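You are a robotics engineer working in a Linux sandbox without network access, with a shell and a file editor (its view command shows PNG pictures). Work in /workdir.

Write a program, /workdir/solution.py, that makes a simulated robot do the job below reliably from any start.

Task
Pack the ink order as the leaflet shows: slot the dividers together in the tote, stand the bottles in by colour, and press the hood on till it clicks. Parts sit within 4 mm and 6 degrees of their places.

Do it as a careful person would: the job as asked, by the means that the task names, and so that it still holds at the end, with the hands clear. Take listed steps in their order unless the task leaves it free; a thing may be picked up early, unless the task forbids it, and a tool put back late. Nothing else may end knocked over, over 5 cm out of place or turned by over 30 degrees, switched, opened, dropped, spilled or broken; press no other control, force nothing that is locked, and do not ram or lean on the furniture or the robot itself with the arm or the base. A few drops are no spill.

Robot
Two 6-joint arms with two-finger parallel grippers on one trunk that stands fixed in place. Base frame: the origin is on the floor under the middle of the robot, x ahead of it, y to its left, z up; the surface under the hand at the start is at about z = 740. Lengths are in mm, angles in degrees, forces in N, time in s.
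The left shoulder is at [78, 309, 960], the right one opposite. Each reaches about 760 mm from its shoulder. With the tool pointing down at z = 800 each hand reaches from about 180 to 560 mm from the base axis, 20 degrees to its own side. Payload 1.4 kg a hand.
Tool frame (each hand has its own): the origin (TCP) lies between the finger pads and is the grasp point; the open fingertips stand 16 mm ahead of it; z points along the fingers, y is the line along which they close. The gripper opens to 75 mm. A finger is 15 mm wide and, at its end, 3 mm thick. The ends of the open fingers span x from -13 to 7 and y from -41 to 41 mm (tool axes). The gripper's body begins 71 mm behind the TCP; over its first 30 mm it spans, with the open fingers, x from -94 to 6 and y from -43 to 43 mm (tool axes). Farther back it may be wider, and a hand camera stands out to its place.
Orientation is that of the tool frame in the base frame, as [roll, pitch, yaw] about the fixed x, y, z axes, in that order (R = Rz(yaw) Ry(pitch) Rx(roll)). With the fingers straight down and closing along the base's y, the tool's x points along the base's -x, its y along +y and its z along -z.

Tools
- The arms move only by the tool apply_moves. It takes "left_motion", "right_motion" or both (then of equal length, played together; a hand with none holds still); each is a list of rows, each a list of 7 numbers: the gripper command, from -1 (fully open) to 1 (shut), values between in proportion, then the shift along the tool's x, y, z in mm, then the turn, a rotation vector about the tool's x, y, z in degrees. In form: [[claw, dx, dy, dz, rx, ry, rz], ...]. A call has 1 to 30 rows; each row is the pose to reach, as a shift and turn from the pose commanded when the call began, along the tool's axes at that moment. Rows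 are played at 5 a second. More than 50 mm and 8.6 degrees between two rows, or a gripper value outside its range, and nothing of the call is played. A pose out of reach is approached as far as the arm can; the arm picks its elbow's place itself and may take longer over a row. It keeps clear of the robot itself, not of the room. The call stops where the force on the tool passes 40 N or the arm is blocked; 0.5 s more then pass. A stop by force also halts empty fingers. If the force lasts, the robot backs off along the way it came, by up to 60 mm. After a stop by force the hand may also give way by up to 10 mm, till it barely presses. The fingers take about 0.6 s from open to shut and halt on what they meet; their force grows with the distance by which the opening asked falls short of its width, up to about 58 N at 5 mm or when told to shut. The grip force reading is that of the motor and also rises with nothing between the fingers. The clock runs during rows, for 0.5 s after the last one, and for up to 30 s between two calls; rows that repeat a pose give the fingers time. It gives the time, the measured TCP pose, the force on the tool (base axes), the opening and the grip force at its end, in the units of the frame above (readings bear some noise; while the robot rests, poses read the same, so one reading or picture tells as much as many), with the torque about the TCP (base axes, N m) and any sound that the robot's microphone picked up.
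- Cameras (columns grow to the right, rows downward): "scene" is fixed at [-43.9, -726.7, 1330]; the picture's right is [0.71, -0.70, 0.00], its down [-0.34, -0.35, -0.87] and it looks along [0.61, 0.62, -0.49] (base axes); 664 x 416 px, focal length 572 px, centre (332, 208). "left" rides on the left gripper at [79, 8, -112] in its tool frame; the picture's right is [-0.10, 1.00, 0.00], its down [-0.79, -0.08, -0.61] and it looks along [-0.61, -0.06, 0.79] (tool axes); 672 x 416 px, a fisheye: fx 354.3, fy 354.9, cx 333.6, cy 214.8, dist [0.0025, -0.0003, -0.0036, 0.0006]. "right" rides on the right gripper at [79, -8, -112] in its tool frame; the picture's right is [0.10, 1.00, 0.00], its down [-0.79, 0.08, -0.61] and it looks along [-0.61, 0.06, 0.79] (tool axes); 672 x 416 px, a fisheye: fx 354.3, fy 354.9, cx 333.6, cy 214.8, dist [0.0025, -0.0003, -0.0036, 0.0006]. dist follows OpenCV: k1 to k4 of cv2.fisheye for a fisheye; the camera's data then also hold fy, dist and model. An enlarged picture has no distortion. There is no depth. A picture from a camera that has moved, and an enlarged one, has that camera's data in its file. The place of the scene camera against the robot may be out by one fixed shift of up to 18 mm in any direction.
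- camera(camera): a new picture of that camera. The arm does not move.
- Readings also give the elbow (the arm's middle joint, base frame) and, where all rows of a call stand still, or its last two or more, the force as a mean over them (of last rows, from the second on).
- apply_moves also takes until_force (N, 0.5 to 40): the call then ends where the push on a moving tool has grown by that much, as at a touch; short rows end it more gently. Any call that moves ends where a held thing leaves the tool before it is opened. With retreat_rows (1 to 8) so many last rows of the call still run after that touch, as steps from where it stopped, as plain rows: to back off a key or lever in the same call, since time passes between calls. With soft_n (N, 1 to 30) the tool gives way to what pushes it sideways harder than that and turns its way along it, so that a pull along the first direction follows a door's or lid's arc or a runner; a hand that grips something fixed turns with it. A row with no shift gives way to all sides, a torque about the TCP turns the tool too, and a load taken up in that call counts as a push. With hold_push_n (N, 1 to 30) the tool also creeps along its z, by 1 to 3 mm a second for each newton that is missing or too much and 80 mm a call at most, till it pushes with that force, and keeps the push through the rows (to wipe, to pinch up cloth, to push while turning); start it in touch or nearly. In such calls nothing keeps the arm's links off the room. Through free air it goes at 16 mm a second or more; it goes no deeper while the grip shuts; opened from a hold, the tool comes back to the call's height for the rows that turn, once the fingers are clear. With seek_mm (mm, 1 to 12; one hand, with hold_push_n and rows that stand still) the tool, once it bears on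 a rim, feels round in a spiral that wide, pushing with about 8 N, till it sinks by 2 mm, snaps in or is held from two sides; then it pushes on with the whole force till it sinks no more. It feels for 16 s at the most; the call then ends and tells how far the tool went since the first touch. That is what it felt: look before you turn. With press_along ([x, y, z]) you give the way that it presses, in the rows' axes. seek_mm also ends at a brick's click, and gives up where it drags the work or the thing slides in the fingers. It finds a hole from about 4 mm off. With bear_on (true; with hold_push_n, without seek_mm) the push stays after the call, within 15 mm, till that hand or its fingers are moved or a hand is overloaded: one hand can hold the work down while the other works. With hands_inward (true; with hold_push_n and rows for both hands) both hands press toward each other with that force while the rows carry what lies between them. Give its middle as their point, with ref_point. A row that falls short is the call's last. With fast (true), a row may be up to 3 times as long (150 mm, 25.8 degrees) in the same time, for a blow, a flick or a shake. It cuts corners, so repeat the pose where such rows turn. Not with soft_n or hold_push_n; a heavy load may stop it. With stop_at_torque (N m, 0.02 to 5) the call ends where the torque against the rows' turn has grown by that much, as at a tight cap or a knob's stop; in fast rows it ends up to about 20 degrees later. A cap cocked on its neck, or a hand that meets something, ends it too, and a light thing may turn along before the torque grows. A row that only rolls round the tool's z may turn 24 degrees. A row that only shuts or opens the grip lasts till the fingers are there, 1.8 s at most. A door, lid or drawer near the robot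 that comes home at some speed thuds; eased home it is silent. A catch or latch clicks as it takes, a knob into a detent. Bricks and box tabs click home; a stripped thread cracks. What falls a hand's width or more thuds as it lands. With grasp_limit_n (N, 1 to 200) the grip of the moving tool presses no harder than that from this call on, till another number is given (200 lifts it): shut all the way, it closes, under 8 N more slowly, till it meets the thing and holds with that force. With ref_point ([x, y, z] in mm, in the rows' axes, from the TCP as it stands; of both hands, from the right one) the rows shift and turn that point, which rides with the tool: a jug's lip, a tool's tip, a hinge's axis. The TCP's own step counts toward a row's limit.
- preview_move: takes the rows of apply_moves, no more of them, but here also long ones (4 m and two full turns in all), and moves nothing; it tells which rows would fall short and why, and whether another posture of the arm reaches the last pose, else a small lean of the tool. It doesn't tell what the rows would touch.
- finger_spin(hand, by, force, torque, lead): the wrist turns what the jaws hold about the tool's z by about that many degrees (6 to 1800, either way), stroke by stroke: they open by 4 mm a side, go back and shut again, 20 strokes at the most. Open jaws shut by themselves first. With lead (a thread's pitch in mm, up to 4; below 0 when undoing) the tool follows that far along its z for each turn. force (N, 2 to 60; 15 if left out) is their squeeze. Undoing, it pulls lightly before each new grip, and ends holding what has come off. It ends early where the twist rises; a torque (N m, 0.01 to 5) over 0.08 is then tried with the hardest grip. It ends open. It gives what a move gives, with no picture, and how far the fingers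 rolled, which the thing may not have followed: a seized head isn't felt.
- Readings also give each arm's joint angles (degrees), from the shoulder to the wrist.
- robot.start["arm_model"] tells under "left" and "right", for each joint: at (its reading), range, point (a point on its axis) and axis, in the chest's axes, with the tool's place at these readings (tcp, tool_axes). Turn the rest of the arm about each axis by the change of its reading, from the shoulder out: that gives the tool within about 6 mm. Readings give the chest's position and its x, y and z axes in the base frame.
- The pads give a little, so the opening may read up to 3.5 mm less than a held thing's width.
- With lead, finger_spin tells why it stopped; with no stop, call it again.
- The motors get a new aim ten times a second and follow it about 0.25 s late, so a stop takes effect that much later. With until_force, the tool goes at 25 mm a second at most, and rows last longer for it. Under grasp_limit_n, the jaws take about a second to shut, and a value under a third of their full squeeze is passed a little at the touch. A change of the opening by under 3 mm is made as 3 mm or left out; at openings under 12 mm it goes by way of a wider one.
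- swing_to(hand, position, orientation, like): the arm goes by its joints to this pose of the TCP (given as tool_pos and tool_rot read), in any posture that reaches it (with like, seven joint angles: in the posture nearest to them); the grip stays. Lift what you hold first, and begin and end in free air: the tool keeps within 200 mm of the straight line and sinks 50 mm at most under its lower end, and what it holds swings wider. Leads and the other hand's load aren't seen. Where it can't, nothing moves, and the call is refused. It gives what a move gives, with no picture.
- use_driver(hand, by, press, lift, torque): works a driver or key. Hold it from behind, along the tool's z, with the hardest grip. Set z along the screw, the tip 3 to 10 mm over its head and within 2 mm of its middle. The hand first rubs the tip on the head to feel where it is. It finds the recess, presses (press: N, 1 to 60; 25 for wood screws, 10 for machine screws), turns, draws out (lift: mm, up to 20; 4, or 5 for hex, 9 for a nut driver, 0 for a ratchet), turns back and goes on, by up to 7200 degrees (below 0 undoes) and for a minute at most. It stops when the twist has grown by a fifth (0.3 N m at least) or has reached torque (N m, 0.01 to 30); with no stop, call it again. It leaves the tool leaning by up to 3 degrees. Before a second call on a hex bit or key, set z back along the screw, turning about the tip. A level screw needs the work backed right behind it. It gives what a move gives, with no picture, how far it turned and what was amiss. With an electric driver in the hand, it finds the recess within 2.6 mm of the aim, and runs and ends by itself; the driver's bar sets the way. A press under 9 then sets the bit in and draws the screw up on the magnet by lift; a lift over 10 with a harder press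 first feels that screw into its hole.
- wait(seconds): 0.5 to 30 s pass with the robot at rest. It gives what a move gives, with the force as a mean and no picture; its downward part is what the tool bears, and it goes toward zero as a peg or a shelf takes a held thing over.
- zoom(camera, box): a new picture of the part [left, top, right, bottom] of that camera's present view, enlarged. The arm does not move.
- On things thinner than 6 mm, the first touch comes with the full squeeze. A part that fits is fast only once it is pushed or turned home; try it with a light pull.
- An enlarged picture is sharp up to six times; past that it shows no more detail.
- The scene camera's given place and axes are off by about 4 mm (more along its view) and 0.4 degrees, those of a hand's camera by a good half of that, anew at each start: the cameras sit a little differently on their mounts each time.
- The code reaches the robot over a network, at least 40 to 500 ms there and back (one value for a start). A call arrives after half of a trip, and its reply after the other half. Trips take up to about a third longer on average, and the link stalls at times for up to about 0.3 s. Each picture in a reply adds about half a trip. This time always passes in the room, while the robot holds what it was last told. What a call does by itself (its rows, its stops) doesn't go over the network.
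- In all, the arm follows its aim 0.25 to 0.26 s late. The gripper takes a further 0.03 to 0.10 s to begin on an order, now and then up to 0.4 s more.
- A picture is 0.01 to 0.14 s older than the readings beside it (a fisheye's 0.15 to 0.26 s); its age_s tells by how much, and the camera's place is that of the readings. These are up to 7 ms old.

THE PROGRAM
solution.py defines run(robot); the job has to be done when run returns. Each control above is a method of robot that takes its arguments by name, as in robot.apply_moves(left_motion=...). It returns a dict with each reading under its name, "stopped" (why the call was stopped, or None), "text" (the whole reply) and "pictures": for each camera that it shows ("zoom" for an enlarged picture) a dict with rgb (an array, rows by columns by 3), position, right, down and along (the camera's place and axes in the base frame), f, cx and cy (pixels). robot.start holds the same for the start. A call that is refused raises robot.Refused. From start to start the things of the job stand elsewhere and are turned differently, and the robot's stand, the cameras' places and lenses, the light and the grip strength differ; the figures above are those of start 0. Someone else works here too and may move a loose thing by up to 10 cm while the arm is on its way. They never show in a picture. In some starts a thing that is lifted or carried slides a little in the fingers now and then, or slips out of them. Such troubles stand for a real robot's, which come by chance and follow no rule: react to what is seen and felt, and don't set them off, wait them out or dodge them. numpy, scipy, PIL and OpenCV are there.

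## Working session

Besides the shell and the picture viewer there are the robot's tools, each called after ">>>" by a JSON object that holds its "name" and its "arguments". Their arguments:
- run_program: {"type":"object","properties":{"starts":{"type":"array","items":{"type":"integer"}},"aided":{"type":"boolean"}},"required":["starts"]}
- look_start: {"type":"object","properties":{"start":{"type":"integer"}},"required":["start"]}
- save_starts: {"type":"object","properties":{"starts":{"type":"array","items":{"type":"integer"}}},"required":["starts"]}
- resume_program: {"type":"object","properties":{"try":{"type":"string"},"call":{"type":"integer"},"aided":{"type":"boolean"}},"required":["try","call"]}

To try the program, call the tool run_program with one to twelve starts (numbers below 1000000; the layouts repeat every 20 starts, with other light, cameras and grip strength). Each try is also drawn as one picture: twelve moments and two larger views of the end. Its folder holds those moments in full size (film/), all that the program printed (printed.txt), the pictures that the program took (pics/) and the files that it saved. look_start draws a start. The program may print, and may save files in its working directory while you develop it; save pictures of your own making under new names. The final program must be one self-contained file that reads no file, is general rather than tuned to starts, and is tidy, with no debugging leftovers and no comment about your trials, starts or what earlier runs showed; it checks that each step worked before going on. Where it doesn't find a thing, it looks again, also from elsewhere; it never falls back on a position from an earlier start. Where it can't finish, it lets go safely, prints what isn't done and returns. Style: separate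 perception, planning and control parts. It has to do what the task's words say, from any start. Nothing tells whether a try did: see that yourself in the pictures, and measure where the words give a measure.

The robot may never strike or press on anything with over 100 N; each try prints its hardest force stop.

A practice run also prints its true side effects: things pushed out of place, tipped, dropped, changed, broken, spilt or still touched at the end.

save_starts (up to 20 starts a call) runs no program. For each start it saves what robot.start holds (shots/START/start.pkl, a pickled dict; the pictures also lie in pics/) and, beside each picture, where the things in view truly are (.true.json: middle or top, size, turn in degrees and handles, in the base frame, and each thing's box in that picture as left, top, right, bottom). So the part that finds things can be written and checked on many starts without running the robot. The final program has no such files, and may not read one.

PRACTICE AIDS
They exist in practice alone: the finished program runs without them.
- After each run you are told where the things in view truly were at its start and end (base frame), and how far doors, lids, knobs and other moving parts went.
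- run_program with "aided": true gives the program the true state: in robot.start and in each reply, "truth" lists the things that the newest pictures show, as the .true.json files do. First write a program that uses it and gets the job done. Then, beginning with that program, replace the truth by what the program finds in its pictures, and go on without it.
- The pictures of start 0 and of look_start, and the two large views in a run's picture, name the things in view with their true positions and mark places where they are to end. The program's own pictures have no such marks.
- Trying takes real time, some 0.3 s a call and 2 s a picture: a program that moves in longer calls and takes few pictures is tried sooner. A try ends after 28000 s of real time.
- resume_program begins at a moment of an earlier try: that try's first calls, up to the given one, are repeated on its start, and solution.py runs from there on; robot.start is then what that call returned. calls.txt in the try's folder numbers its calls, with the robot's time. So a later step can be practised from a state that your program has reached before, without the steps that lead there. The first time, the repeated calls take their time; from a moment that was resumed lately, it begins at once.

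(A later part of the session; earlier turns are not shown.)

```bash
cd /workdir && grep -nE "stands|packed|!!|plan " runs/040_start81/log.txt | cut -c1-330 | tail -62
```

```text
117: plan long divider left g-85 lean48 cost71 from[509 317] to[564 -6 782] tilt0
198: plan long divider left g-25 lean30 cost12 from[512 279] to[514 -5 748] tilt0
268: plan short divider left g-60 lean33 cost34 from[516 245] to[540 -55 748] tilt0
343: plan short divider left g-60 lean23 cost28 from[522 207] to[539 -5 748] tilt0
407: plan short divider left g-3 lean25 cost26 from[530 167] to[538 45 748] tilt0
495: plan black bottle right g0 lean43 cost26 from[389 -299] to[538 71 748] tilt0
638:  stands bla 0 [0 75] [-0.8 1.0 0.2]
639: plan black bottle right g0 lean40 cost27 from[603 -257] to[539 22 748] tilt0
794:  stands bla 0 [0 25] [-1.1 2.4 0.3]
795: plan plan_centring black bottle right g0 lean43 cost42 from[538 24] to[538 24 748] tilt0
866:  stands bla 1 [0 25] [0.7 0.6 0.1]
867: plan black bottle right g0 lean35 cost25 from[524 -336] to[540 -28 748] tilt0
1030:  stands bla 0 [0 -25] [0.7 0.5 0.3]
1031: plan black bottle right g0 lean30 cost24 from[429 -190] to[541 -78 748] tilt0
1186:  stands bla 0 [0 -75] [1.4 1.5 0.6]
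1195:  packed bla[-0.8 0.5 0.1] bla[-0.9 1.2 0.2] bla[-0.3 0.9 0.2] bla[0.5 1.6 0.1]
1213: plan blue bottle right g0 lean48 cost29 from[676 -387] to[590 23 748] tilt0
1328:  stands blu 0 [50 25] [1.0 2.0 0.3]
1329: plan blue bottle right g0 lean43 cost34 from[531 -190] to[591 -26 748] tilt0
1512:  stands blu 0 [50 -25] [-2.9 -1.0 0.4]
1513: plan plan_centring blue bottle right g0 lean50 cost55 from[588 -27] to[588 -27 748] tilt0
1604:  stands blu 1 [50 -25] [-1.4 3.2 0.1]
1605: plan plan_centring blue bottle right g0 lean50 cost63 from[589 -23] to[589 -23 748] tilt0
1676:  stands blu 2 [50 -25] [-2.5 1.4 0.5]
1677: plan blue bottle right g0 lean30 cost22 from[334 -130] to[490 22 748] tilt0
1816:  stands blu 0 [-50 25] [0.8 -0.1 0.3]
1817: plan blue bottle right g0 lean25 cost35 from[447 -416] to[491 -28 748] tilt0
1948:  stands blu 0 [-50 -25] [0.0 -0.9 0.3]
1961:  packed blu[0.7 -0.3 0.1] bla[-0.5 0.5 0.1] bla[-1.4 0.9 0.2] bla[-0.5 1.4 0.2] blu[-1.0 1.9 0.3] bla[0.1 1.4 0.1] blu[-2.0 1.5 -0.2] blu[-0.1 -1.0 0.4]
1976: plan red bottle right g0 lean58 cost79 from[624 -173] to[589 74 748] tilt0
2087:  stands red 0 [50 75] [0.1 -0.1 0.1]
2088: plan red bottle right g0 lean35 cost38 from[525 -431] to[489 72 748] tilt0
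2100:!! Setback with the red bottles: the red bottle slipped out of the fingers. call 504 t 910
2131:  packed blu[0.8 -0.6 -0.1] bla[-0.6 0.3 0.1] bla[-2.0 -0.0 -0.2] bla[-0.9 0.7 0.0] blu[-1.6 0.9 -0.0] bla[-0.0 0.8 0.0] blu[-2.8 1.2 -0.4] blu[0.0 -1.2 0.3] red[-2.0 -1.7 -1.2]
2132: plan red bottle right g0 lean35 cost36 from[519 -431] to[489 72 748] tilt0
2299:  stands red 0 [-50 75] [0.3 0.6 0.4]
2300: plan plan_centring blue bottle right g0 lean48 cost62 from[588 -25] to[588 -25 747] tilt0
2351:  stands blu 3 [50 -25] [-0.1 2.9 0.5]
2352: plan plan_centring red bottle left g0 lean48 cost82 from[587 72] to[587 72 746] tilt0
2404:  stands red 1 [50 75] [1.7 3.0 0.7]
2405: plan plan_centring red bottle left g0 lean38 cost46 from[590 78] to[590 78 748] tilt0
2480:  stands red 2 [50 75] [0.7 0.1 0.3]
2481: plan red bottle right g0 lean28 cost29 from[609 -349] to[491 -76 748] tilt0
2657:  stands red 0 [-50 -75] [-1.4 2.2 0.3]
2658: plan plan_centring red bottle right g0 lean25 cost50 from[489 -74] to[489 -74 748] tilt0
2709:  stands red 1 [-50 -75] [0.6 2.4 0.4]
2710: plan red bottle right g0 lean40 cost27 from[522 -257] to[591 -74 748] tilt0
2877:  stands red 0 [50 -75] [2.3 0.4 0.1]
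2894:  packed blu[0.6 -0.4 0.0] bla[-0.3 0.5 0.1] bla[-1.4 -0.2 -0.0] bla[-0.5 1.2 0.0] blu[-1.4 0.9 0.1] bla[-0.0 1.6 0.1] blu[0.8 2.9 0.4] blu[-0.1 -0.7 0.3] red[-0.6 -1.9 -1.1] red[0.1 0.7 1.3] red[0.9 0.2 0.5] red[-0.1 -0.4 -0.3]
2904: plan plan_hood hood left g0 lean58 cost32 from[611 479] to[539 -0 789] tilt0
2993:!! The order is packed. call 729 t 1384
2994:!! calls 729 t 1384.1 cpu 414 call 729 t 1384
```

```bash
cd /workdir && ls && cat mk.sh && wc -l src/*.py && grep -n "OFF_CENTRE" src/*.py
```

```text
clean_038.py
dev
mk.sh
pics
runs
shots
solution.py
src
src_036
src_038
start0
tmp
#!/bin/bash
# mk.sh [extra dev files]: build solution.py
cd /workdir && cat src/[0-9]*.py "$@" > solution.py && python -c "import ast;ast.parse(open('solution.py').read())" && wc -l solution.py
   263 src/10_geometry.py
   162 src/20_models.py
    63 src/25_kinematics.py
   292 src/30_vision.py
   383 src/40_scene.py
   388 src/50_planning.py
   225 src/60_control.py
   591 src/70_job.py
  2367 total
src/40_scene.py:10:OFF_CENTRE = 2.4                                    # how far from its cell's middle it may be left
src/40_scene.py:185:                                           > OFF_CENTRE + 0.3 * bottle.corrections)
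```

```bash
cd /workdir && sed -n 1,420p src/70_job.py
```

```text
# =============================================================================
# Control: the job, step by step.
# =============================================================================

# Places for the left hand, as position, heading and lean; the right one takes their mirror images.
# These are relative to the tote's foot:
TOTE_VIEWS = [([-65, 115, 240], -20, 20), ([-120, 60, 250], -15, 25), ([-70, 190, 250], -45, 30)]
RACK_VIEWS = [([-55, 260, 240], 0, 20), ([-110, 330, 250], -10, 20), ([-100, 200, 250], 20, 25)]
WATCH = {LONG: ([-160, 130, 200], -35, 45), SHORT: ([-70, 225, 235], -60, 50)}
HOOD_WATCH = [([-160, 130, 250], -35, 45), ([-70, 225, 250], -60, 50)]
# and these are in the base frame:
PARKED = ([370, 340, 990], 0, 10)
ASIDE = ([330, 480, 1000], 20, 10)
HOOD_VIEWS = [([480, 450, 980], 15, 20), ([380, 430, 1000], 10, 12), ([440, 300, 1000], 0, 18),
              ([400, 520, 1000], 30, 15)]
BOTTLE_VIEWS = [([410, 340, 1000], 0, 14), ([520, 340, 985], 0, 22), ([440, 450, 1000], -25, 20),
                ([440, 200, 1000], 15, 20), ([310, 320, 1000], 0, 5), ([400, 450, 1000], 30, 15),
                ([340, 120, 1000], -25, 10)]
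HOVER = 6.0             # the height over a gate from which a thing is aimed
CLEAR = TABLE + 125     # the height over which nothing stands
ATTEMPTS = 20


class Job:
    def __init__(self, robot):
        calibration = Calibration({side: Linkage(robot.start, side) for side in ("left", "right")})
        self.hands = self.left, self.right = [Hand(robot, side, calibration) for side in ("left", "right")]
        self.left.partner, self.right.partner = self.right, self.left
        self.scene = Scene(calibration, {"left": self.left, "right": self.right})
        self.tote = self.scene.tote
        self.setbacks = 0           # how often the present step has failed
        self.plan = None            # the transfer that it last took in hand

    # ---- moving about ----

    def travel(self, hand, tool, pivot=(0, 0, 0)):
        hand.reset_aim()
        joints, _ = within_reach(hand, tool, apply(tool, pivot))
        if joints is None:
            raise Failure(f"the {hand.side} hand cannot reach there")
        if np.abs(joints - hand.joints).max() > 2 and hand.follow(free_path(self.scene, hand, joints)):
            raise Failure(f"the {hand.side} hand met something on its way")

    def stand(self, hand, place, origin=(0, 0, 0)):
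        (x, y, z), heading, lean = place
        side = 1 if hand is self.left else -1
        self.travel(hand, pose(np.add(origin, [x, side * y, z]), tool_rotation(side * heading, lean)))

    def stand_by_tote(self, hand, place):
        self.stand(hand, place, self.tote.frame[:3, 3])

    def rise(self, hand, height, pivot=(0, 0, 0)):
        if hand.follow(straight_path(hand, shifted(hand.frame, height * UP), pivot=pivot)):
            raise Failure(f"the {hand.side} hand was held back")

    def get_clear(self, hand):
        """Lift a hand, with what it holds, over everything."""
        points = apply(hand.frame, np.vstack(hand_probes(hand.opening)))
        if hand.load:
            points = np.vstack([points, apply(hand.load.frame, hand.load.hull.corners)])
        if points[:, 2].min() < CLEAR:
            self.rise(hand, CLEAR + 10 - points[:, 2].min())

    def steer(self, hand, locate, goal, tolerances, rounds):
        """Creep until the tool is at goal(), which locate() brings up to date.  Tells whether it is."""
        for attempt in range(rounds + 1):
            locate()

            def miss(joints):
                return offset(goal(), hand.tool_at(joints)) / tolerances

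            if np.abs(miss(hand.joints)).max() <= 1:
                return True
            if attempt == rounds or not hand.creep(miss):
                return False

    # ---- gripping ----

    def poise(self, plan, distance):
        plan.thing.move_to(plan.source, plan.thing.holder)
        plan.hand.claw = 1 - 2 * plan.opening / FULL_OPENING
        self.travel(plan.hand, plan.poised(distance))

    def grasp(self, plan):
        hand, thing = plan.hand, plan.thing
        hand.set_opening(0)
        if not max(thing.width - 3.5, 1) < hand.opening < thing.width + 1.5:
            hand.set_opening(plan.opening)
            self.scene.misses.append(plan.poised(0))
            if thing.colour in BOTTLES:
                self.scene.forget(thing)
            raise Failure(f"the fingers did not close on the {thing.name}")
        thing.move_to(thing.frame, hand)
        hand.load, hand.gripped, self.plan = thing, thing.place, plan
        hand.trail.unsettle(0.15)

    def release(self, hand, opening, holder):
        hand.load.move_to(hand.load.frame, holder)
        hand.load = None
        hand.set_opening(opening)
        hand.trail.unsettle(0.15)

    def set_down(self, hand, goal):
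        """Set the load down on the table."""
        load = hand.load
        tool = goal @ inverse(load.place)
        self.travel(hand, shifted(tool, 30 * UP), load.place[:3, 3])
        self.see_held(hand)
        tool = goal @ inverse(load.place)
        hand.follow(straight_path(hand, shifted(tool, 20 * UP), shifted(tool, -5 * UP), step=3.0), touching=True)
        self.release(hand, load.width + 14, None)
        load.move_to(shifted(load.frame, (goal[2, 3] - load.frame[2, 3]) * UP))
        self.get_clear(hand)

    def let_go(self):
        """Set down what the hands hold."""
        for hand in self.hands:
            if hand.load:
                self.stand(hand.partner, PARKED)
                self.set_down(hand, plan_set_down(self.scene, hand))

    # ---- putting things in their places ----

    def height_over(self, thing, gate):
        return apply(thing.frame, gate.key)[2] - apply(self.tote.frame @ gate.goal, gate.key)[2]

    def enter(self, hand, locate, gate):
        """Lower the load through a gate.  Tells whether it went in.

        Only the shoulder moves on the way in, so the place where the load will cross the
        gate's level is known beforehand; the other joints set that place while it hovers.
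        """
        load, patience, pushes = hand.load, 0, 0
        for _ in range(24):
            rider, target = load.place @ pose(gate.key), self.tote.frame @ gate.goal @ pose(gate.key)
            level, height = target[2, 3], self.height_over(load, gate)

            def miss(joints):
                errors = offset(target, hand.tool_at(hand.lowered(joints, rider, level)) @ rider)
                errors[2] = (hand.tool_at(joints) @ rider)[2, 3] - level - HOVER
                return errors / gate.tolerances

            def lower(to):
                hand.step(hand.lowered(hand.joints, rider, level + to) - hand.joints, touching=height < 2 or to < 0)

            aligned = np.abs(np.delete(miss(hand.joints), 2)).max() <= 1 + 0.1 * patience
            if height < gate.passed + gate.slack * (pushes >= 2) and (pushes or aligned or height < -2):
                return True
            if pushes >= 4:     # it rests on something that was not foreseen
                return False
            if height < 2 and (pushes >= 2 or not pushes and not aligned):
                lower(HOVER + 2)
                patience, pushes = 0 if pushes else patience + 1, 0
            elif (height < 2 or aligned and height < 3 * HOVER or patience >= 6
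                  or not hand.creep(miss, touching=gate.passed > 0)):
                lower(gate.aim)
                pushes += 1
            else:
                patience, pushes = patience + 1, 0
            locate()
        return False

    def feel_through(self, hand, locate, gate):
        """Lead the load along a gate's way; the soft wrist lets it slide along what it meets."""
        tools = [self.tote.frame @ frame @ inverse(hand.load.place) for frame in gate.way]
        hand.follow(straight_path(hand, *tools, step=2.5), touching=True)
        locate()
        return self.height_over(hand.load, gate) < gate.passed

    def hover(self, hand, gate, height):
        """Carry the load to some height over a gate."""
        self.travel(hand, shifted(self.tote.frame @ gate.goal, height * UP) @ inverse(hand.load.place),
                    apply(hand.load.place, gate.key))

    def insert(self, hand, locate, *routes):
        """Pass the load through the gates of a route; where one is missed, begin anew by the next route."""
        routes = (5 * routes)[:5]
        for gates, following in zip(routes, routes[1:]):
            locate()
            if all((self.feel_through if gate.way else self.enter)(hand, locate, gate) for gate in gates):
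                return
            starts = [shifted(self.tote.frame @ route[0].goal, 2 * HOVER * UP) for route in (gates, following)]
            hand.follow(straight_path(hand, *(np.array(starts) @ inverse(hand.load.place))), touching=True)
        raise Failure(f"the {hand.load.name} did not go in")

    def sink(self, hand, goal, level_at, end_at):
        """Take the load down in line with a pose, from one height over it to another."""
        frame = self.tote.frame @ goal
        level_at = min(level_at, hand.load.frame[2, 3] - frame[2, 3])
        tools = [shifted(frame, height * UP) @ inverse(hand.load.place) for height in (level_at, end_at)]
        hand.follow(straight_path(hand, *tools, step=4.0), touching=True)

    def seated(self, frame, seat):
        errors = offset(self.tote.frame @ seat, frame)
        return np.abs(errors[:2]).max() < 4 and errors[2] < 2 and np.abs(errors[3:5]).max() < 3.5

    def bear_down(self, posts, most):
        """Press with the fingertips of (hand, pose) pairs, by turns and up to a force each.  Tells of a click."""
        for hand, tool in posts:
            hand.follow(straight_path(hand, shifted(tool, -4 * UP), step=3.0), touching=True)
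            hand.heard = ""
        clicked = False
        for force, (hand, tool) in itertools.product(np.arange(6, most + 1, 4), posts):
            sunk = (apply(hand.frame, FINGERTIP) - apply(tool, FINGERTIP)) * UP
            stopped = hand.push(hand.joints_for(shifted(tool, sunk))[0], force)
            clicked = "snap" in hand.heard or "click" in hand.heard
            if clicked or stopped:
                break
        for hand, _ in posts:
            hand.push(hand.joints, 0)
        for hand, _ in posts:
            self.rise(hand, 45)
        return clicked

    # ---- finding things ----

    def look_for(self, name, hand, find, places, origin=(0, 0, 0)):
        for place in places:
            self.stand(hand, place, origin)
            if find(hand, hand.look()):
                return
        raise Failure(f"the {name} was not found")

    def survey(self):
        """Find the tote with each hand's camera, and then the other things."""
        def find_tote(hand, view):
            self.scene.fix_on_fingers(hand, view)
            return self.scene.fix_on_tote(hand, view, 0.48)

        self.look_for("tote", self.right, find_tote, TOTE_VIEWS, self.tote.frame[:3, 3])
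        self.survey_bottles(self.right)
        self.stand_by_tote(self.right, WATCH[LONG])
        self.scene.fix_on_tote(self.right, self.right.look())
        self.look_for("tote", self.left, find_tote, TOTE_VIEWS, self.tote.frame[:3, 3])
        self.look_for("rack", self.left, self.scene.find_rack, RACK_VIEWS, self.tote.frame[:3, 3])
        self.look_for("hood", self.left, self.scene.find_hood, HOOD_VIEWS)

    def survey_bottles(self, hand):
        """Look over a hand's side of the table until as many bottles of each colour are known as there are cells."""
        for place in BOTTLE_VIEWS:
            self.stand(hand, place)
            view = hand.look()
            self.scene.fix_on_tote(hand, view)
            self.scene.find_bottles(hand, view, toppled=self.setbacks > 0)
            if self.scene.all_found():
                return

    def inspect_cells(self):
        """Look into the tote, from several sides if a bottle is missing."""
        self.stand(self.left, PARKED)
        for place in TOTE_VIEWS:
            self.stand_by_tote(self.right, place)
            view = self.right.look()
            if self.scene.fix_on_tote(self.right, view):
                self.scene.find_packed(self.right, view)
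                if not self.scene.missing_colours():
                    return

    def watch(self, watcher, thing, guesses=None):
        """Measure a thing against the tote, both in one picture."""
        points = np.vstack([apply(t.frame, t.body.corners) for t in (self.tote, thing)])
        for own in ([3, 3, 3, 1.5, 1.5, 1.5], [8, 8, 8, 5, 5, 3]):
            view = watcher.look(points)
            if self.scene.fix_on_tote(watcher, view, loose=thing) and self.scene.measure(
                    watcher, view, thing, own, 0.25, guesses, 0 if guesses else 4):
                return thing.frame
        raise Failure(f"the {thing.name} could not be seen at the tote")

    def see_held(self, hand):
        """Measure the tote, and a held bottle, in the hand's own picture."""
        view = hand.look()
        self.scene.fix_on_tote(hand, view)
        if hand.load.colour in BOTTLES:
            self.scene.measure_held(hand, view)

    # ---- dividers ----

    def take_divider(self, plan):
        hand, scene = plan.hand, self.scene

        def locate():
            if not scene.measure(hand, hand.look(), plan.thing.holder or plan.thing, [2, 2, 1, 0.3, 0.3, 1], 0.3):
                raise Failure(f"the {plan.thing.name} is not where it was")

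        self.poise(plan, 55)
        self.steer(hand, locate, partial(plan.poised, 34), [4, 2, 4, 2, 2, 2], 3)
        self.steer(hand, locate, partial(plan.poised, 0), [2.5, 1.5, 2.5, 1.2, 1.5, 1.2], 3)
        self.grasp(plan)
        self.rise(hand, 35)

    def set_divider(self, plan, seat, length):
        hand, watcher, divider = plan.hand, plan.hand.partner, plan.thing
        _, _, height, roll, _, _ = offset(self.tote.frame @ seat, plan.goal)
        gates, locate = divider_gates(seat, length, roll), partial(self.watch, watcher, divider)
        self.hover(hand, gates[0], 3 * HOVER)
        self.see_held(hand)
        self.stand_by_tote(watcher, WATCH[length])
        self.insert(hand, locate, gates)
        goal = shifted(seat, height * UP)
        for overshoot in (3, 7, 12) if height < 40 else ():
            self.sink(hand, goal, TOTE_RIM - TOTE_FLOOR - 20 - height, -overshoot)
            if self.seated(locate(), goal):
                break
        if abs(roll) > 5:
            self.right_up(hand, seat)
        else:
            self.release(hand, DIVIDER_OPENING, self.tote)
        self.rise(hand, max(45 - height, 30))

    def right_up(self, hand, seat):
        """Let a leaning divider go, and push it upright with the finger that it leans on."""
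        across = (self.tote.frame @ seat)[:3, 1]
        gap = across @ ((self.tote.frame @ seat)[:3, 3] - hand.frame[:3, 3])
        self.release(hand, 12, self.tote)
        beyond = shifted(hand.frame, (gap + 4.5 * np.sign(gap)) * across)
        hand.follow(straight_path(hand, beyond, step=2.0), touching=True)

    def settle(self, divider, watcher, seat, length):
        """See that a divider stands on the tote's floor; push it down if it does not."""
        for _ in range(4):
            self.stand_by_tote(watcher, WATCH[length])
            guesses = [shifted(self.tote.frame @ seat, height * UP) for height in range(0, 50, 9)]
            if self.seated(self.watch(watcher, divider, guesses + [divider.frame]), seat):
                divider.place = seat
                return
            raised = np.sign(divider.frame[2, 0]) * (abs(divider.frame[2, 0]) > 0.03)
            along = 68 * raised or (20 if length == LONG else 0)
            hand, tool = plan_press(self.scene, self.hands, apply(divider.frame, [along, 0, DIVIDER_HEIGHT]))
            self.stand(hand.partner, PARKED)
            hand.claw = 1.0
            self.travel(hand, shifted(tool, 25 * UP))
            self.steer(hand, lambda: self.scene.fix_on_tote(hand, hand.look()), lambda: shifted(tool, 6 * UP),
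                       [1.5, 1.5, 3, 3, 3, 3], 4)
            self.bear_down([(hand, tool)], 10)
            self.stand(watcher.partner, PARKED)
        raise Failure(f"the {divider.name} does not stand on the tote's floor")

    def trace_divider(self, divider, seat, length):
        """A divider that has slipped is in its guides in the tote, or back in the rack."""
        self.stand(self.left, PARKED)
        self.stand_by_tote(self.right, WATCH[length])
        view = self.right.look()
        self.scene.fix_on_tote(self.right, view)
        guesses = [shifted(self.tote.frame @ seat, height * UP) for height in range(0, 50, 9)]
        if self.scene.measure(self.right, view, divider, [3, 3, 4, 3, 3, 2], 0.45, guesses, 0):
            divider.move_to(divider.frame, self.tote)
            self.scene.add(divider)
        else:
            divider.move_to(self.plan.source, self.scene.rack)

    def fetch_divider(self, seat, length):
        scene = self.scene
        if self.setbacks:
            self.stand(self.right, PARKED)
            self.look_for("rack", self.left, scene.find_rack, RACK_VIEWS, self.tote.frame[:3, 3])
        waiting = [d for d in scene.dividers if d.holder is scene.rack and d.body is DIVIDERS[length]]
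        plan = plan_divider(scene, waiting, seat, length)
        if plan.hand is None:
            raise Failure("no way was found to put a divider in")
        if plan.hand is self.right:
            self.stand(self.left, ASIDE)
        else:
            self.stand_by_tote(self.right, WATCH[length])
        self.take_divider(plan)

    def pack_divider(self, seat, length):
        if self.plan and self.plan.thing.holder is None:
            self.trace_divider(self.plan.thing, seat, length)
        if not self.plan or self.plan.thing.holder is self.scene.rack:
            self.fetch_divider(seat, length)
        plan = self.plan
        if (self.tote.frame @ seat)[:3, 0] @ plan.goal[:3, 0] < 0:
            seat = seat @ upright([0, 0, 0], 180)
        if plan.hand.load:
            self.set_divider(plan, seat, length)
        self.settle(plan.thing, plan.hand.partner, seat, length)

    # ---- bottles ----

    def take_bottle(self, plan):
        hand, bottle, scene = plan.hand, plan.thing, self.scene
        bottle.width = 2 * (BOTTLE_RADIUS if plan.opening == WIDE_OPENING else CAP_RADIUS)

        def locate(strict=True):
            view = hand.look()
            if bottle.holder is self.tote:
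                scene.fix_on_tote(hand, view)
            elif scene.measure(hand, view, bottle, [1, 4, 4, 3, 0.3, 0.1] if is_lying(bottle.frame)
                               else [3, 3, 1, 0.3, 0.3, 0.1], 0.35):
                plan.keep_turn(plan.grip[:3, 3])
            elif strict:
                scene.forget(bottle)
                raise Failure(f"the {bottle.name} is not where it was")

        self.stand(hand.partner, PARKED)
        if is_lying(bottle.frame):      # take aim from over the standing ones, and go straight down between them
            self.poise(plan, 120)
            self.steer(hand, partial(locate, strict=False), partial(plan.poised, 115), [9, 9, 12, 4, 4, 4], 2)
            hand.follow(straight_path(hand, plan.poised(100), plan.poised(45)))
        else:
            self.poise(plan, 45)
        self.steer(hand, locate, partial(plan.poised, 40), [9, 9, 12, 4, 4, 4], 2)
        hand.follow(straight_path(hand, plan.poised(28), plan.poised(0)))
        self.steer(hand, partial(locate, strict=False), partial(plan.poised, 0), [3, 2.5, 2.5, 2, 2.5, 4], 3)
        self.grasp(plan)

    def move_bottle(self, plan):
        hand, goal = plan.hand, inverse(self.tote.frame) @ plan.goal
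        self.take_bottle(plan)
        self.rise(hand, BOTTLE_HEIGHT + 15, hand.load.place[:3, 3])
        if np.all(np.abs(goal[:2, 3]) < TOTE_INSIDE):
            gate = mouth_gate(upright(nearest_cell(goal), yaw_of(goal)))
            self.hover(hand, gate, 42)
            self.insert(hand, partial(self.see_held, hand), [gate])
            self.set_bottle(hand)
        else:
            self.set_down(hand, plan.goal)
```

```bash
cd /workdir && sed -n 420,600p src/70_job.py
```

```text
    def set_bottle(self, hand):
        """Stand a held bottle in the middle of the cell that it is in, and measure where it has come to stand."""
        bottle = hand.load
        place = inverse(self.tote.frame) @ bottle.frame
        seat = upright(nearest_cell(place), yaw_of(place))
        self.sink(hand, seat, 55, HOVER + 2)
        self.insert(hand, partial(self.see_held, hand), [floor_gate(seat)])
        self.release(hand, BOTTLE_OPENING - 4, self.tote)
        bottle.place = seat
        self.rise(hand, 45)
        view = hand.look()
        if self.scene.fix_on_tote(hand, view, loose=bottle):
            self.scene.measure_packed(hand, view, bottle)

    def centre_bottles(self):
        """Set anew the bottles that stand off the middle of their cells."""
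        for bottle in self.scene.bottles():
            while self.scene.is_off_centre(bottle):
                bottle.corrections += 1
                plan = plan_centring(self.scene, bottle)
                if plan.hand:
                    self.take_bottle(plan)
                    self.rise(plan.hand, 2 * HOVER)
                    self.set_bottle(plan.hand)

    def next_bottle_move(self, colour):
        """A bottle that is wrong in the tote comes first, then one that stands, then one that lies."""
        scene = self.scene
        waiting = sorted((bottle for bottle in scene.bottles([colour]) if not scene.is_packed(bottle)),
                         key=lambda bottle: -bottle.sightings)
        standing = [bottle for bottle in waiting if not is_lying(bottle.frame)]
        standing = [bottle for bottle in standing if bottle.holder is self.tote][:1] or standing
        cells = [cell for cell in CELLS[colour] if scene.bottle_in(cell) in (None, *standing)]
        plans = itertools.chain([plan_bottle(scene, standing, cells)],
                                (plan_raising(scene, bottle) for bottle in waiting if is_lying(bottle.frame)),
                                (plan_clearing(scene, bottle) for bottle in waiting))
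        plan = next((plan for plan in plans if plan.hand), None)
        if plan is None:
            raise Failure(f"no way was found to put a {COLOUR_NAMES[colour]} bottle in" if waiting
                          else f"a {COLOUR_NAMES[colour]} bottle was not found")
        return plan

    def pack_bottles(self, colour):
        def complete():
            return sum(map(self.scene.is_packed, self.scene.bottles([colour]))) == len(CELLS[colour])

        self.let_go()
        self.stand(self.left, PARKED)
        self.survey_bottles(self.right)
        if self.setbacks:
            self.inspect_cells()
        if self.setbacks and colour in self.scene.missing_colours():
            self.stand(self.right, PARKED)
            self.survey_bottles(self.left)
        for _ in range(14):
            if complete():
                self.inspect_cells()
                self.centre_bottles()
                if complete():
                    return
            self.move_bottle(self.next_bottle_move(colour))
            self.centre_bottles()
        raise Failure(f"the {COLOUR_NAMES[colour]} bottles are not all in their cells")

    # ---- hood ----

    def take_hood(self, plan):
        hand, hood = plan.hand, plan.thing

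        def locate():
            if not self.scene.measure(hand, hand.look(), hood, [3, 3, 1, 0.3, 0.3, 1], 0.25, body=HANDLE):
                raise Failure("the hood is not where it was")
            plan.keep_turn(np.subtract(HANDLE_CENTRE, [HANDLE_SIZE[0], 0, 0]))

        self.poise(plan, 60)
        self.steer(hand, locate, partial(plan.poised, 52), [8, 5, 8, 3, 3, 3], 2)
        hand.follow(straight_path(hand, plan.poised(30), plan.poised(2)))
        self.steer(hand, lambda: None, partial(plan.poised, 0), [2, 3, 3, 2, 2, 2], 3)
        self.grasp(plan)
        self.rise(hand, max(CLEAR - 15 - hood.frame[2, 3], 40))

    def fetch_hood(self):
        self.stand(self.right, PARKED)
        if self.scene.hood.holder is None:
            self.look_for("hood", self.left, self.scene.find_hood, HOOD_VIEWS)
        plan = plan_hood(self.scene)
        if plan.hand is None:
            raise Failure("no way was found to put the hood on")
        self.stand(plan.hand.partner, PARKED)
        self.take_hood(plan)

    def set_hood(self, plan):
        hand, watcher, hood = plan.hand, plan.hand.partner, plan.thing
        routes = plan_hood_routes(self.scene, hand, inverse(self.tote.frame) @ plan.goal)
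        self.hover(hand, routes[0][0], 65)
        for place in HOOD_WATCH:
            self.stand_by_tote(watcher, place)
            self.watch(watcher, hood)
        self.hover(hand, routes[0][0], 3 * HOVER)
        self.insert(hand, partial(self.watch, watcher, hood), *routes)
        self.release(hand, HOOD_OPENING, self.tote)
        self.rise(hand, 45)

    def hood_sits(self):
        """Whether the hood rests level on the tote's flange, by the mean of two views."""
        hood, errors = self.scene.hood, []
        self.stand(self.left, PARKED)
        for place in HOOD_WATCH[::-1]:
            self.stand_by_tote(self.right, place)
            errors.append(offset(self.tote.frame, self.watch(self.right, hood))[:3] - HOOD_SEAT[:3, 3])
        return np.abs(np.mean(errors, 0)).max() < 4 and angle_between(hood.frame[:3, 2], UP) < 3.5

    def press_hood(self):
        """Both hands press on the hood's top, with more in reserve after each setback."""
        self.stand(self.right, PARKED)
        posts = plan_hood_press(self.scene, 32 + 4 * self.setbacks)
        for hand, tool in posts:
            hand.claw = 1.0
            self.travel(hand, shifted(tool, 30 * UP))
        if not self.bear_down(posts, 22):
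            raise Failure("the hood did not click")

    def close_tote(self):
        hood = self.scene.hood
        if hood.holder is None or hood.holder is self.tote and not self.hood_sits():
            self.fetch_hood()
        if hood.holder in self.hands:
            self.set_hood(self.plan)
            if not self.hood_sits():
                raise Failure("the hood does not sit on the tote")
        self.press_hood()

    # ---- the whole ----

    def steps(self):
        return [("finding the things", self.survey),
                *[(f"divider {number}", partial(self.pack_divider, *seat))
                  for number, seat in enumerate(DIVIDER_SEATS, 1)],
                *[(f"the {name} bottles", partial(self.pack_bottles, colour)) for colour, name in COLOUR_NAMES.items()],
                ("the hood", self.close_tote)]

    def persist(self, name, step):
        """Do a step; where it fails, lift the hands clear and take it up again.  Tells whether it was done."""
        self.plan = None
        for self.setbacks in range(ATTEMPTS):
            try:
                for hand in self.hands if self.setbacks else ():
                    self.get_clear(hand)
                step()
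                return True
            except (Failure, np.linalg.LinAlgError) as failure:
                print(f"Setback with {name}: {failure}.")
                if isinstance(failure, Slipped):
                    self.scene.forget(failure.thing)
        return False

    def withdraw(self):
        for hand in self.hands:
            self.get_clear(hand)
        self.let_go()
        for hand in self.hands:
            self.stand(hand, PARKED)


def run(robot):
    job = Job(robot)
    steps = job.steps()
    while steps and job.persist(*steps[0]):
        steps.pop(0)
    job.persist("withdrawing", job.withdraw)
    print("Not done: " + ", ".join(name for name, _ in steps) + "." if steps else "The order is packed.")
```

```bash
cd /workdir && sed -n 1,30p src/40_scene.py && sed -n 120,260p src/40_scene.py
```

```text
# =============================================================================
# Perception, part 2: where the hands and the things truly are.
# =============================================================================

PLAY = np.array([1.5, 1.5, 1.0, 0.5, 0.5, 0.5])     # how far a fit of the tote's contents may mislead
IN_FINGERS = [0.3, 1.5, 2.0, 1.0, 1.5, 0.1]         # how far a bottle may shift and turn about the grip
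IN_CELL = [2.5, 2.5, 0.1, 0.1, 0.1, 0.1]            # and in its cell
OFF_CENTRE = 2.4                                    # how far from its cell's middle it may be left
SWINGS = (-4.5, 4.5, -9, 9)                         # how far a knock may swing it in the fingers
WHOLE = 100                                         # the edge points of a held bottle that nothing hides


class Failure(Exception):
    """A step that could not be done."""


class Calibration:
    """A Kalman filter over the errors of both arms' readings, with the tote as its landmark.

    An arm has an offset in each joint and one of the tool; the tote has x, y and yaw.
    """

    def __init__(self, linkages):
        self.linkages = linkages
        self.slices = {"left": slice(0, 12), "right": slice(12, 24)}
        self.state = np.r_[np.zeros(24), 540.0, -30.0, 0.0]
        self.doubt = np.diag(np.r_[np.tile([1, 3, 4, 4, 2, 3.5, 3, 3, 3, 0.5, 0.5, 0.5], 2), 45, 60, 6] ** 2)
        self.last = {side: linkage.at for side, linkage in linkages.items()}


def is_lying(frame):
    return frame[2, 2] < 0.7


def end_for_end(frame):
    """A lying bottle turned round about its label."""
    return frame @ pose([0, 0, 74], turn([180, 0, 0]))


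class Tote:
    name, body, hull, holder, colour = "tote", TOTE, TOTE_HULL, None, OTHER

    def __init__(self, calibration):
        self.calibration = calibration

    @property
    def frame(self):
        return self.calibration.tote()


class Scene:
    """What is known of the things, and how pictures bring it up to date."""

    def __init__(self, calibration, hands):
        self.calibration, self.hands = calibration, hands
        self.tote = Tote(calibration)
        self.things = [self.tote]
        self.misses = []            # the tool's poses for the grasps that failed
        self.rack = Thing("rack", RACK, RACK_HULL, np.eye(4))
        self.hood = Thing("hood", HOOD, HOOD, np.eye(4), width=2 * HANDLE_SIZE[1], weight=HOOD_WEIGHT)
        self.dividers = [Thing("long divider" if length == LONG else "short divider", DIVIDERS[length],
                               DIVIDERS[length], place, self.rack, 3.0)
                         for length, place in zip(RACK_LENGTHS, RACK_PLACES)]

    def add(self, *things):
        self.things += [thing for thing in things if thing not in self.things]

    def forget(self, *things):
        self.things = [thing for thing in self.things if thing not in things]

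    def bottles(self, colours=BOTTLES):
        return [thing for thing in self.things if thing.colour in colours]

    def bottle_in(self, cell):
        return next((bottle for bottle in self.bottles() if bottle.holder is self.tote
                     and np.linalg.norm(bottle.place[:2, 3] - cell[:2]) < PITCH / 2), None)

    def missing_colours(self):
        return [colour for colour, cells in CELLS.items() if len(self.bottles([colour])) < len(cells)]

    def all_found(self):
        """Whether there is a bottle for each cell, with those that lie seen more than once."""
        return (all(len(self.bottles([colour])) == len(cells) for colour, cells in CELLS.items())
                and all(bottle.sightings > 1 for bottle in self.bottles() if is_lying(bottle.frame)))

    def is_packed(self, bottle):
        """Whether a bottle stands on the floor of a cell of its colour."""
        return bottle.holder is self.tote and bottle.place[2, 2] > np.cos(np.radians(5)) and any(
            np.abs(bottle.place[:3, 3] - cell).max() < 6 for cell in CELLS[bottle.colour])

    def is_off_centre(self, bottle):
        """Whether a packed bottle stands too far from the middle of its cell; each correction allows a little more."""
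        return self.is_packed(bottle) and (np.linalg.norm((bottle.place[:3, 3] - nearest_cell(bottle.place))[:2])
                                           > OFF_CENTRE + 0.3 * bottle.corrections)

    def hiding(self, hand, *apart):
        """The bodies that may hide something from a hand's camera, in the camera's frame."""
        to_camera = inverse(hand.camera)
        placed = [(hand_body(other.opening, 3 if other is hand else 4), to_camera @ other.frame)
                  for other in self.hands.values()]
        return placed + [(thing.body, to_camera @ thing.frame) for thing in self.things if thing not in apart]

    @staticmethod
    def with_parts(thing, parts):
        return Group([(thing.body, np.eye(4))] + [(part.body, part.place) for part in parts])

    def spread(self, hand, frame, own, on_tote):
        """The doubt about a thing's pose in a hand's picture: its own, and that about the hand."""
        place = inverse(self.tote.frame) @ frame if on_tote else frame
        slopes = self.calibration.expect(hand.side, hand.joints, hand.mount, place, on_tote)[1]
        return np.diag(np.square(own)) + slopes @ self.calibration.doubt @ slopes.T

    @staticmethod
    def fix_on_fingers(hand, view):
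        """Correct the camera's place on a hand by where its picture shows the open fingers."""
        fits = [find_body(view, OPEN_FINGERS, shifted(inverse(hand.stated_mount), [0, 0, depth]),
                          np.diag([2.5, 2, 2.5, 0.1, 0.1, 0.1]) ** 2, tries=1) for depth in range(-8, 9, 4)]
        hand.mount = inverse(max(fits, key=lambda fit: fit.support).frame)

    def fix_on_tote(self, hand, view, least=0.3, loose=None):
        """Correct a hand's readings by where its picture shows the tote.  Tells whether it does.

        What stands in the tote helps to find it, but has some play, so its own edges have the last word.
        """
        parts = [thing for thing in self.things if thing.holder is self.tote and thing not in (self.hood, loose)]
        others = self.hiding(hand, self.tote, *parts)
        whole = Group([(TOTE, np.eye(4)), (NEST, np.eye(4)), *((part.body, part.place) for part in parts)])
        rough = find_body(view, whole, inverse(hand.camera) @ self.tote.frame,
                          self.spread(hand, self.tote.frame, [2, 2, 2, 0.6, 0.6, 0.6], True), others, max(least, 0.4))
        if rough.support < least or rough.points < 50:
            return False
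        others += [(body, rough.frame @ place) for body, place in whole.parts[1:]]
        fit = fit_body(view, TOTE, rough.frame, rough.doubt + np.diag(PLAY) ** 2, others, 4.0)
        self.calibration.learn(hand.side, hand.joints, hand.mount, fit)
        return True

    def measure(self, hand, view, thing, own, least=0.4, guesses=None, tries=4, body=None):
        """Update a thing's pose from a hand's picture; own is the doubt about each guess at it.

        Tells how well the picture supports it, or 0 where that is too little.
        """
        parts = [divider for divider in self.dividers if divider.holder is thing]
        body = body or self.with_parts(thing, parts)
        others, marker = self.hiding(hand, thing, *parts), HANDLE if thing is self.hood else None
        fit = max((find_body(view, body, inverse(hand.camera) @ guess,
                             self.spread(hand, guess, own, thing.holder is self.tote), others,
                             tries=tries, marker=marker) for guess in guesses or [thing.frame]),
                  key=lambda found: found.worth)
        if fit.support < least or fit.points < 15:
            return 0.0
        thing.move_to(hand.camera @ fit.frame, thing.holder)
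        return fit.support

    def measure_held(self, hand, view):
        """A held bottle may slide and swing in the fingers; its distance, which shows poorly, stays as gripped.

        A wide swing can be told only where the whole bottle shows.
        """
        bottle, others = hand.load, self.hiding(hand, hand.load)

        def fit_about(gripped):
            spread = spread_about(inverse(gripped)[:3, 3], IN_FINGERS)
            return max((find_body(view, bottle.body, inverse(hand.mount) @ gripped @ pose(-slide * UP), spread, others,
                                  tries=1) for slide in (0, 5, 10)), key=lambda found: found.worth)

        fit = fit_about(hand.gripped)
        for gripped in [pose(rotation=turn([0, swing, 0])) @ hand.gripped for swing in SWINGS if fit.points >= WHOLE]:
            swung = fit_about(gripped)
            if swung.points >= WHOLE and swung.support > max(1.12 * fit.support, 0.45):
```

```bash
cd /workdir && sed -n 260,383p src/40_scene.py
```

```text
            if swung.points >= WHOLE and swung.support > max(1.12 * fit.support, 0.45):
                fit, hand.gripped = swung, gripped
        if fit.support >= 0.25 and fit.points >= 15:
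            bottle.place = hand.mount @ fit.frame
        if fit.support >= 0.5 and fit.points >= 15:
            hand.gripped = hand.gripped @ pose(offset(hand.gripped, bottle.place)[2] * UP)

    def measure_packed(self, hand, view, bottle):
        """Update where in its cell a bottle stands, from a picture in which the tote has been found."""
        centred = upright(nearest_cell(bottle.place), yaw_of(bottle.place))
        return self.measure(hand, view, bottle, IN_CELL, 0.2, [self.tote.frame @ centred], tries=1)

    def find_rack(self, hand, view):
        """The rack with the dividers that are in it, to the left of the tote."""
        beside = self.tote.frame @ pose([-10, 250, 0])
        for shift, own in (((0, 0), (35, 20)), ((-60, 40), (40, 40)), ((40, 60), (40, 40))):
            if self.measure(hand, view, self.rack, [*own, 1, 0.3, 0.3, 8], 0.48, [shifted(beside, [*shift, 0])]):
                self.add(self.rack, *(divider for divider in self.dividers if divider.holder is self.rack))
                return True
        return False

    def find_hood(self, hand, view):
        """The hood on the table, by its yellow handle."""
        count, _, stats, middles = cv2.connectedComponentsWithStats(
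            (likeness(view.rgb, YELLOW) > 0.5).astype(np.uint8))
        for blob in sorted(range(1, count), key=lambda index: -stats[index, cv2.CC_STAT_AREA])[:3]:
            spot = on_level(hand.camera, view.rays(middles[blob]), TABLE + HANDLE_CENTRE[2])
            if stats[blob, cv2.CC_STAT_AREA] < 150 or not 200 < spot[0] < 850:
                continue
            guesses = [upright([*spot[:2], TABLE], yaw) for yaw in range(-90, 90, 30)]
            if self.measure(hand, view, self.hood, [6, 6, 1, 0.3, 0.3, 10], 0.42, guesses, tries=2):
                self.add(self.hood)
                return True
        return False

    def find_bottles(self, hand, view, toppled=False):
        """Bring the bottles on the table up to date: add the new ones and forget those that are gone."""
        unseen = [bottle for bottle in self.bottles() if bottle.holder is None]
        taken = [(thing.hull, thing.frame) for thing in self.things if thing not in unseen]
        for colour, guess in bottle_guesses(view, hand.camera, toppled):
            middle = apply(guess, BOTTLE_HULL.middle)
            core = apply(guess, [(0, 0, z) for z in (20, 45, 70)])
            marks, share = (BOTTLE_FLANKS, 0.65) if is_lying(guess) else (BOTTLE_TOP, 0.6)
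            if (any(body.clearance(apply(inverse(frame), core)).min() < 14 for body, frame in taken)
                    or self.in_view(hand, view, apply(guess, marks), *unseen)[1].mean() < share):
                continue
            known = [old for old in unseen if np.linalg.norm(middle - old.middle) < 38]
            bottle = next((old for old in known if old.colour == colour), None) or new_bottle(colour, guess)
            own, guesses = (([1, 8, 6, 8, 0.3, 0.1], [guess, end_for_end(guess)]) if is_lying(guess)
                            else ([6, 6, 1, 0.3, 0.3, 0.1], [guess]))
            if self.measure(hand, view, bottle, own, 0.5, guesses, tries=0):
                bottle.sightings += 1
                taken.append((bottle.hull, bottle.frame))
                unseen = [old for old in unseen if old not in known]
                self.forget(*known)
                self.add(bottle)
        self.forget(*[bottle for bottle in unseen if self.colour_share(hand, view, bottle) < 0.35])

    def find_packed(self, hand, view):
        """Bring the bottles in the tote up to date; one that is missing may have fallen into a free cell."""
        def merit(bottle):
            return self.measure_packed(hand, view, bottle) + np.nan_to_num(self.colour_share(hand, view, bottle)) / 2

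        for bottle in filter(None, map(self.bottle_in, ALL_CELLS)):
            if self.colour_share(hand, view, bottle) < 0.3:
                self.forget(bottle)
            else:
                self.measure_packed(hand, view, bottle)
        for colour in self.missing_colours():
            guesses = [new_bottle(colour, pose(cell), self.tote) for cell in ALL_CELLS if not self.bottle_in(cell)]
            merits = [merit(guess) for guess in guesses]
            if max(merits, default=0) > (0.82 if colour == BLACK else 0.5):     # an empty cell is dark, too
                self.add(guesses[np.argmax(merits)])

    def in_view(self, hand, view, points, *apart):
        """The points' pixels, and which of the points the picture shows."""
        seen = apply(inverse(hand.camera), points)
        pixels = view.project(seen)
        free = trace(self.hiding(hand, *apart), unit(seen))[0] > np.linalg.norm(seen, axis=1)
        return pixels, free & view.contains(pixels, 5) & (seen[:, 2] > 0)

    def colour_share(self, hand, view, bottle):
        """How much of a bottle's top has its colour in a picture; not a number if that is hidden."""
        pixels, shown = self.in_view(hand, view, apply(bottle.frame, BOTTLE_TOP), bottle)
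        return view.likeness_at(pixels[None, shown], bottle.colour, 1.5).mean() if shown.mean() > 0.45 else np.nan


def bottle_guesses(view, camera, toppled):
    """The poses on the table where the colours are those of a bottle, as (colour, pose), standing ones first."""
    across = np.arange(-540, 540, 4) + np.copysign(140, camera[1, 3])
    grid = np.stack(np.meshgrid(np.arange(200, 800, 4), across, TABLE), -1)[:, :, 0]
    facing = np.arctan2(camera[1, 3] - grid[..., 1], camera[0, 3] - grid[..., 0])

    def ring(radius, height, angles):
        return [np.stack([radius * np.cos(a), radius * np.sin(a), height + 0 * a], -1)
                for a in facing + np.radians(angles)[:, None, None]]

    patterns = [(np.eye(4), [*BOTTLE_TOP, *ring(BOTTLE_RADIUS, 55, [-45, 0, 45])],
                 ring(BOTTLE_RADIUS, 44, [-45, 0, 45]) + ring(CAP_RADIUS + 4, BOTTLE_HEIGHT, [130, 180, 230]))]
    for heading in range(0, 360, 15) if toppled else ():
        frame = lying([0, 0, BOTTLE_RADIUS], heading)
        coloured = [(5, s * y, z) for y, z in ((12, 8), (14, 62), (8, 78), (7, 96)) for s in (-1, 1)]
        plain = [(20, 0, 37), (0, 0, 122), *[(0, s * y, z) for y, z in ((34, 60), (23, 98)) for s in (-1, 1)]]
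        patterns.append((frame, apply(frame, coloured), apply(frame, plain)))
    scores = {colour: [] for colour in BOTTLES}
    for _, *parts in patterns:
        parts = [[view.project(apply(inverse(camera), grid + point)) for point in part] for part in parts]
        for colour in BOTTLES:
            inside, beside = (np.mean([view.likeness_at(pixels, colour, 1.0) for pixels in part], 0) for part in parts)
            scores[colour].append(cv2.GaussianBlur(inside - 0.45 * beside, (0, 0), 0.7) * (inside > 0.6))
    for kind in (slice(0, 1), slice(1, None))[:1 + toppled]:
        found = []
        for colour, maps in scores.items():
            score, which = np.max(maps[kind], 0), np.argmax(maps[kind], 0)
            peaks = (score > 0) & (score == cv2.dilate(score, np.ones((7, 7))))
            found += [(merit, colour, shifted(patterns[kind][index][0], spot))
                      for merit, index, spot in zip(score[peaks], which[peaks], grid[peaks])]
        yield from (item[1:] for item in sorted(found, key=lambda item: -item[0])[:60])


def on_level(camera, rays, height):
    """Where rays from a camera meet a level plane."""
    rays = rays @ camera[:3, :3].T
    return camera[:3, 3] + rays * (height - camera[2, 3]) / np.minimum(rays[..., 2:], -1e-3)
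```

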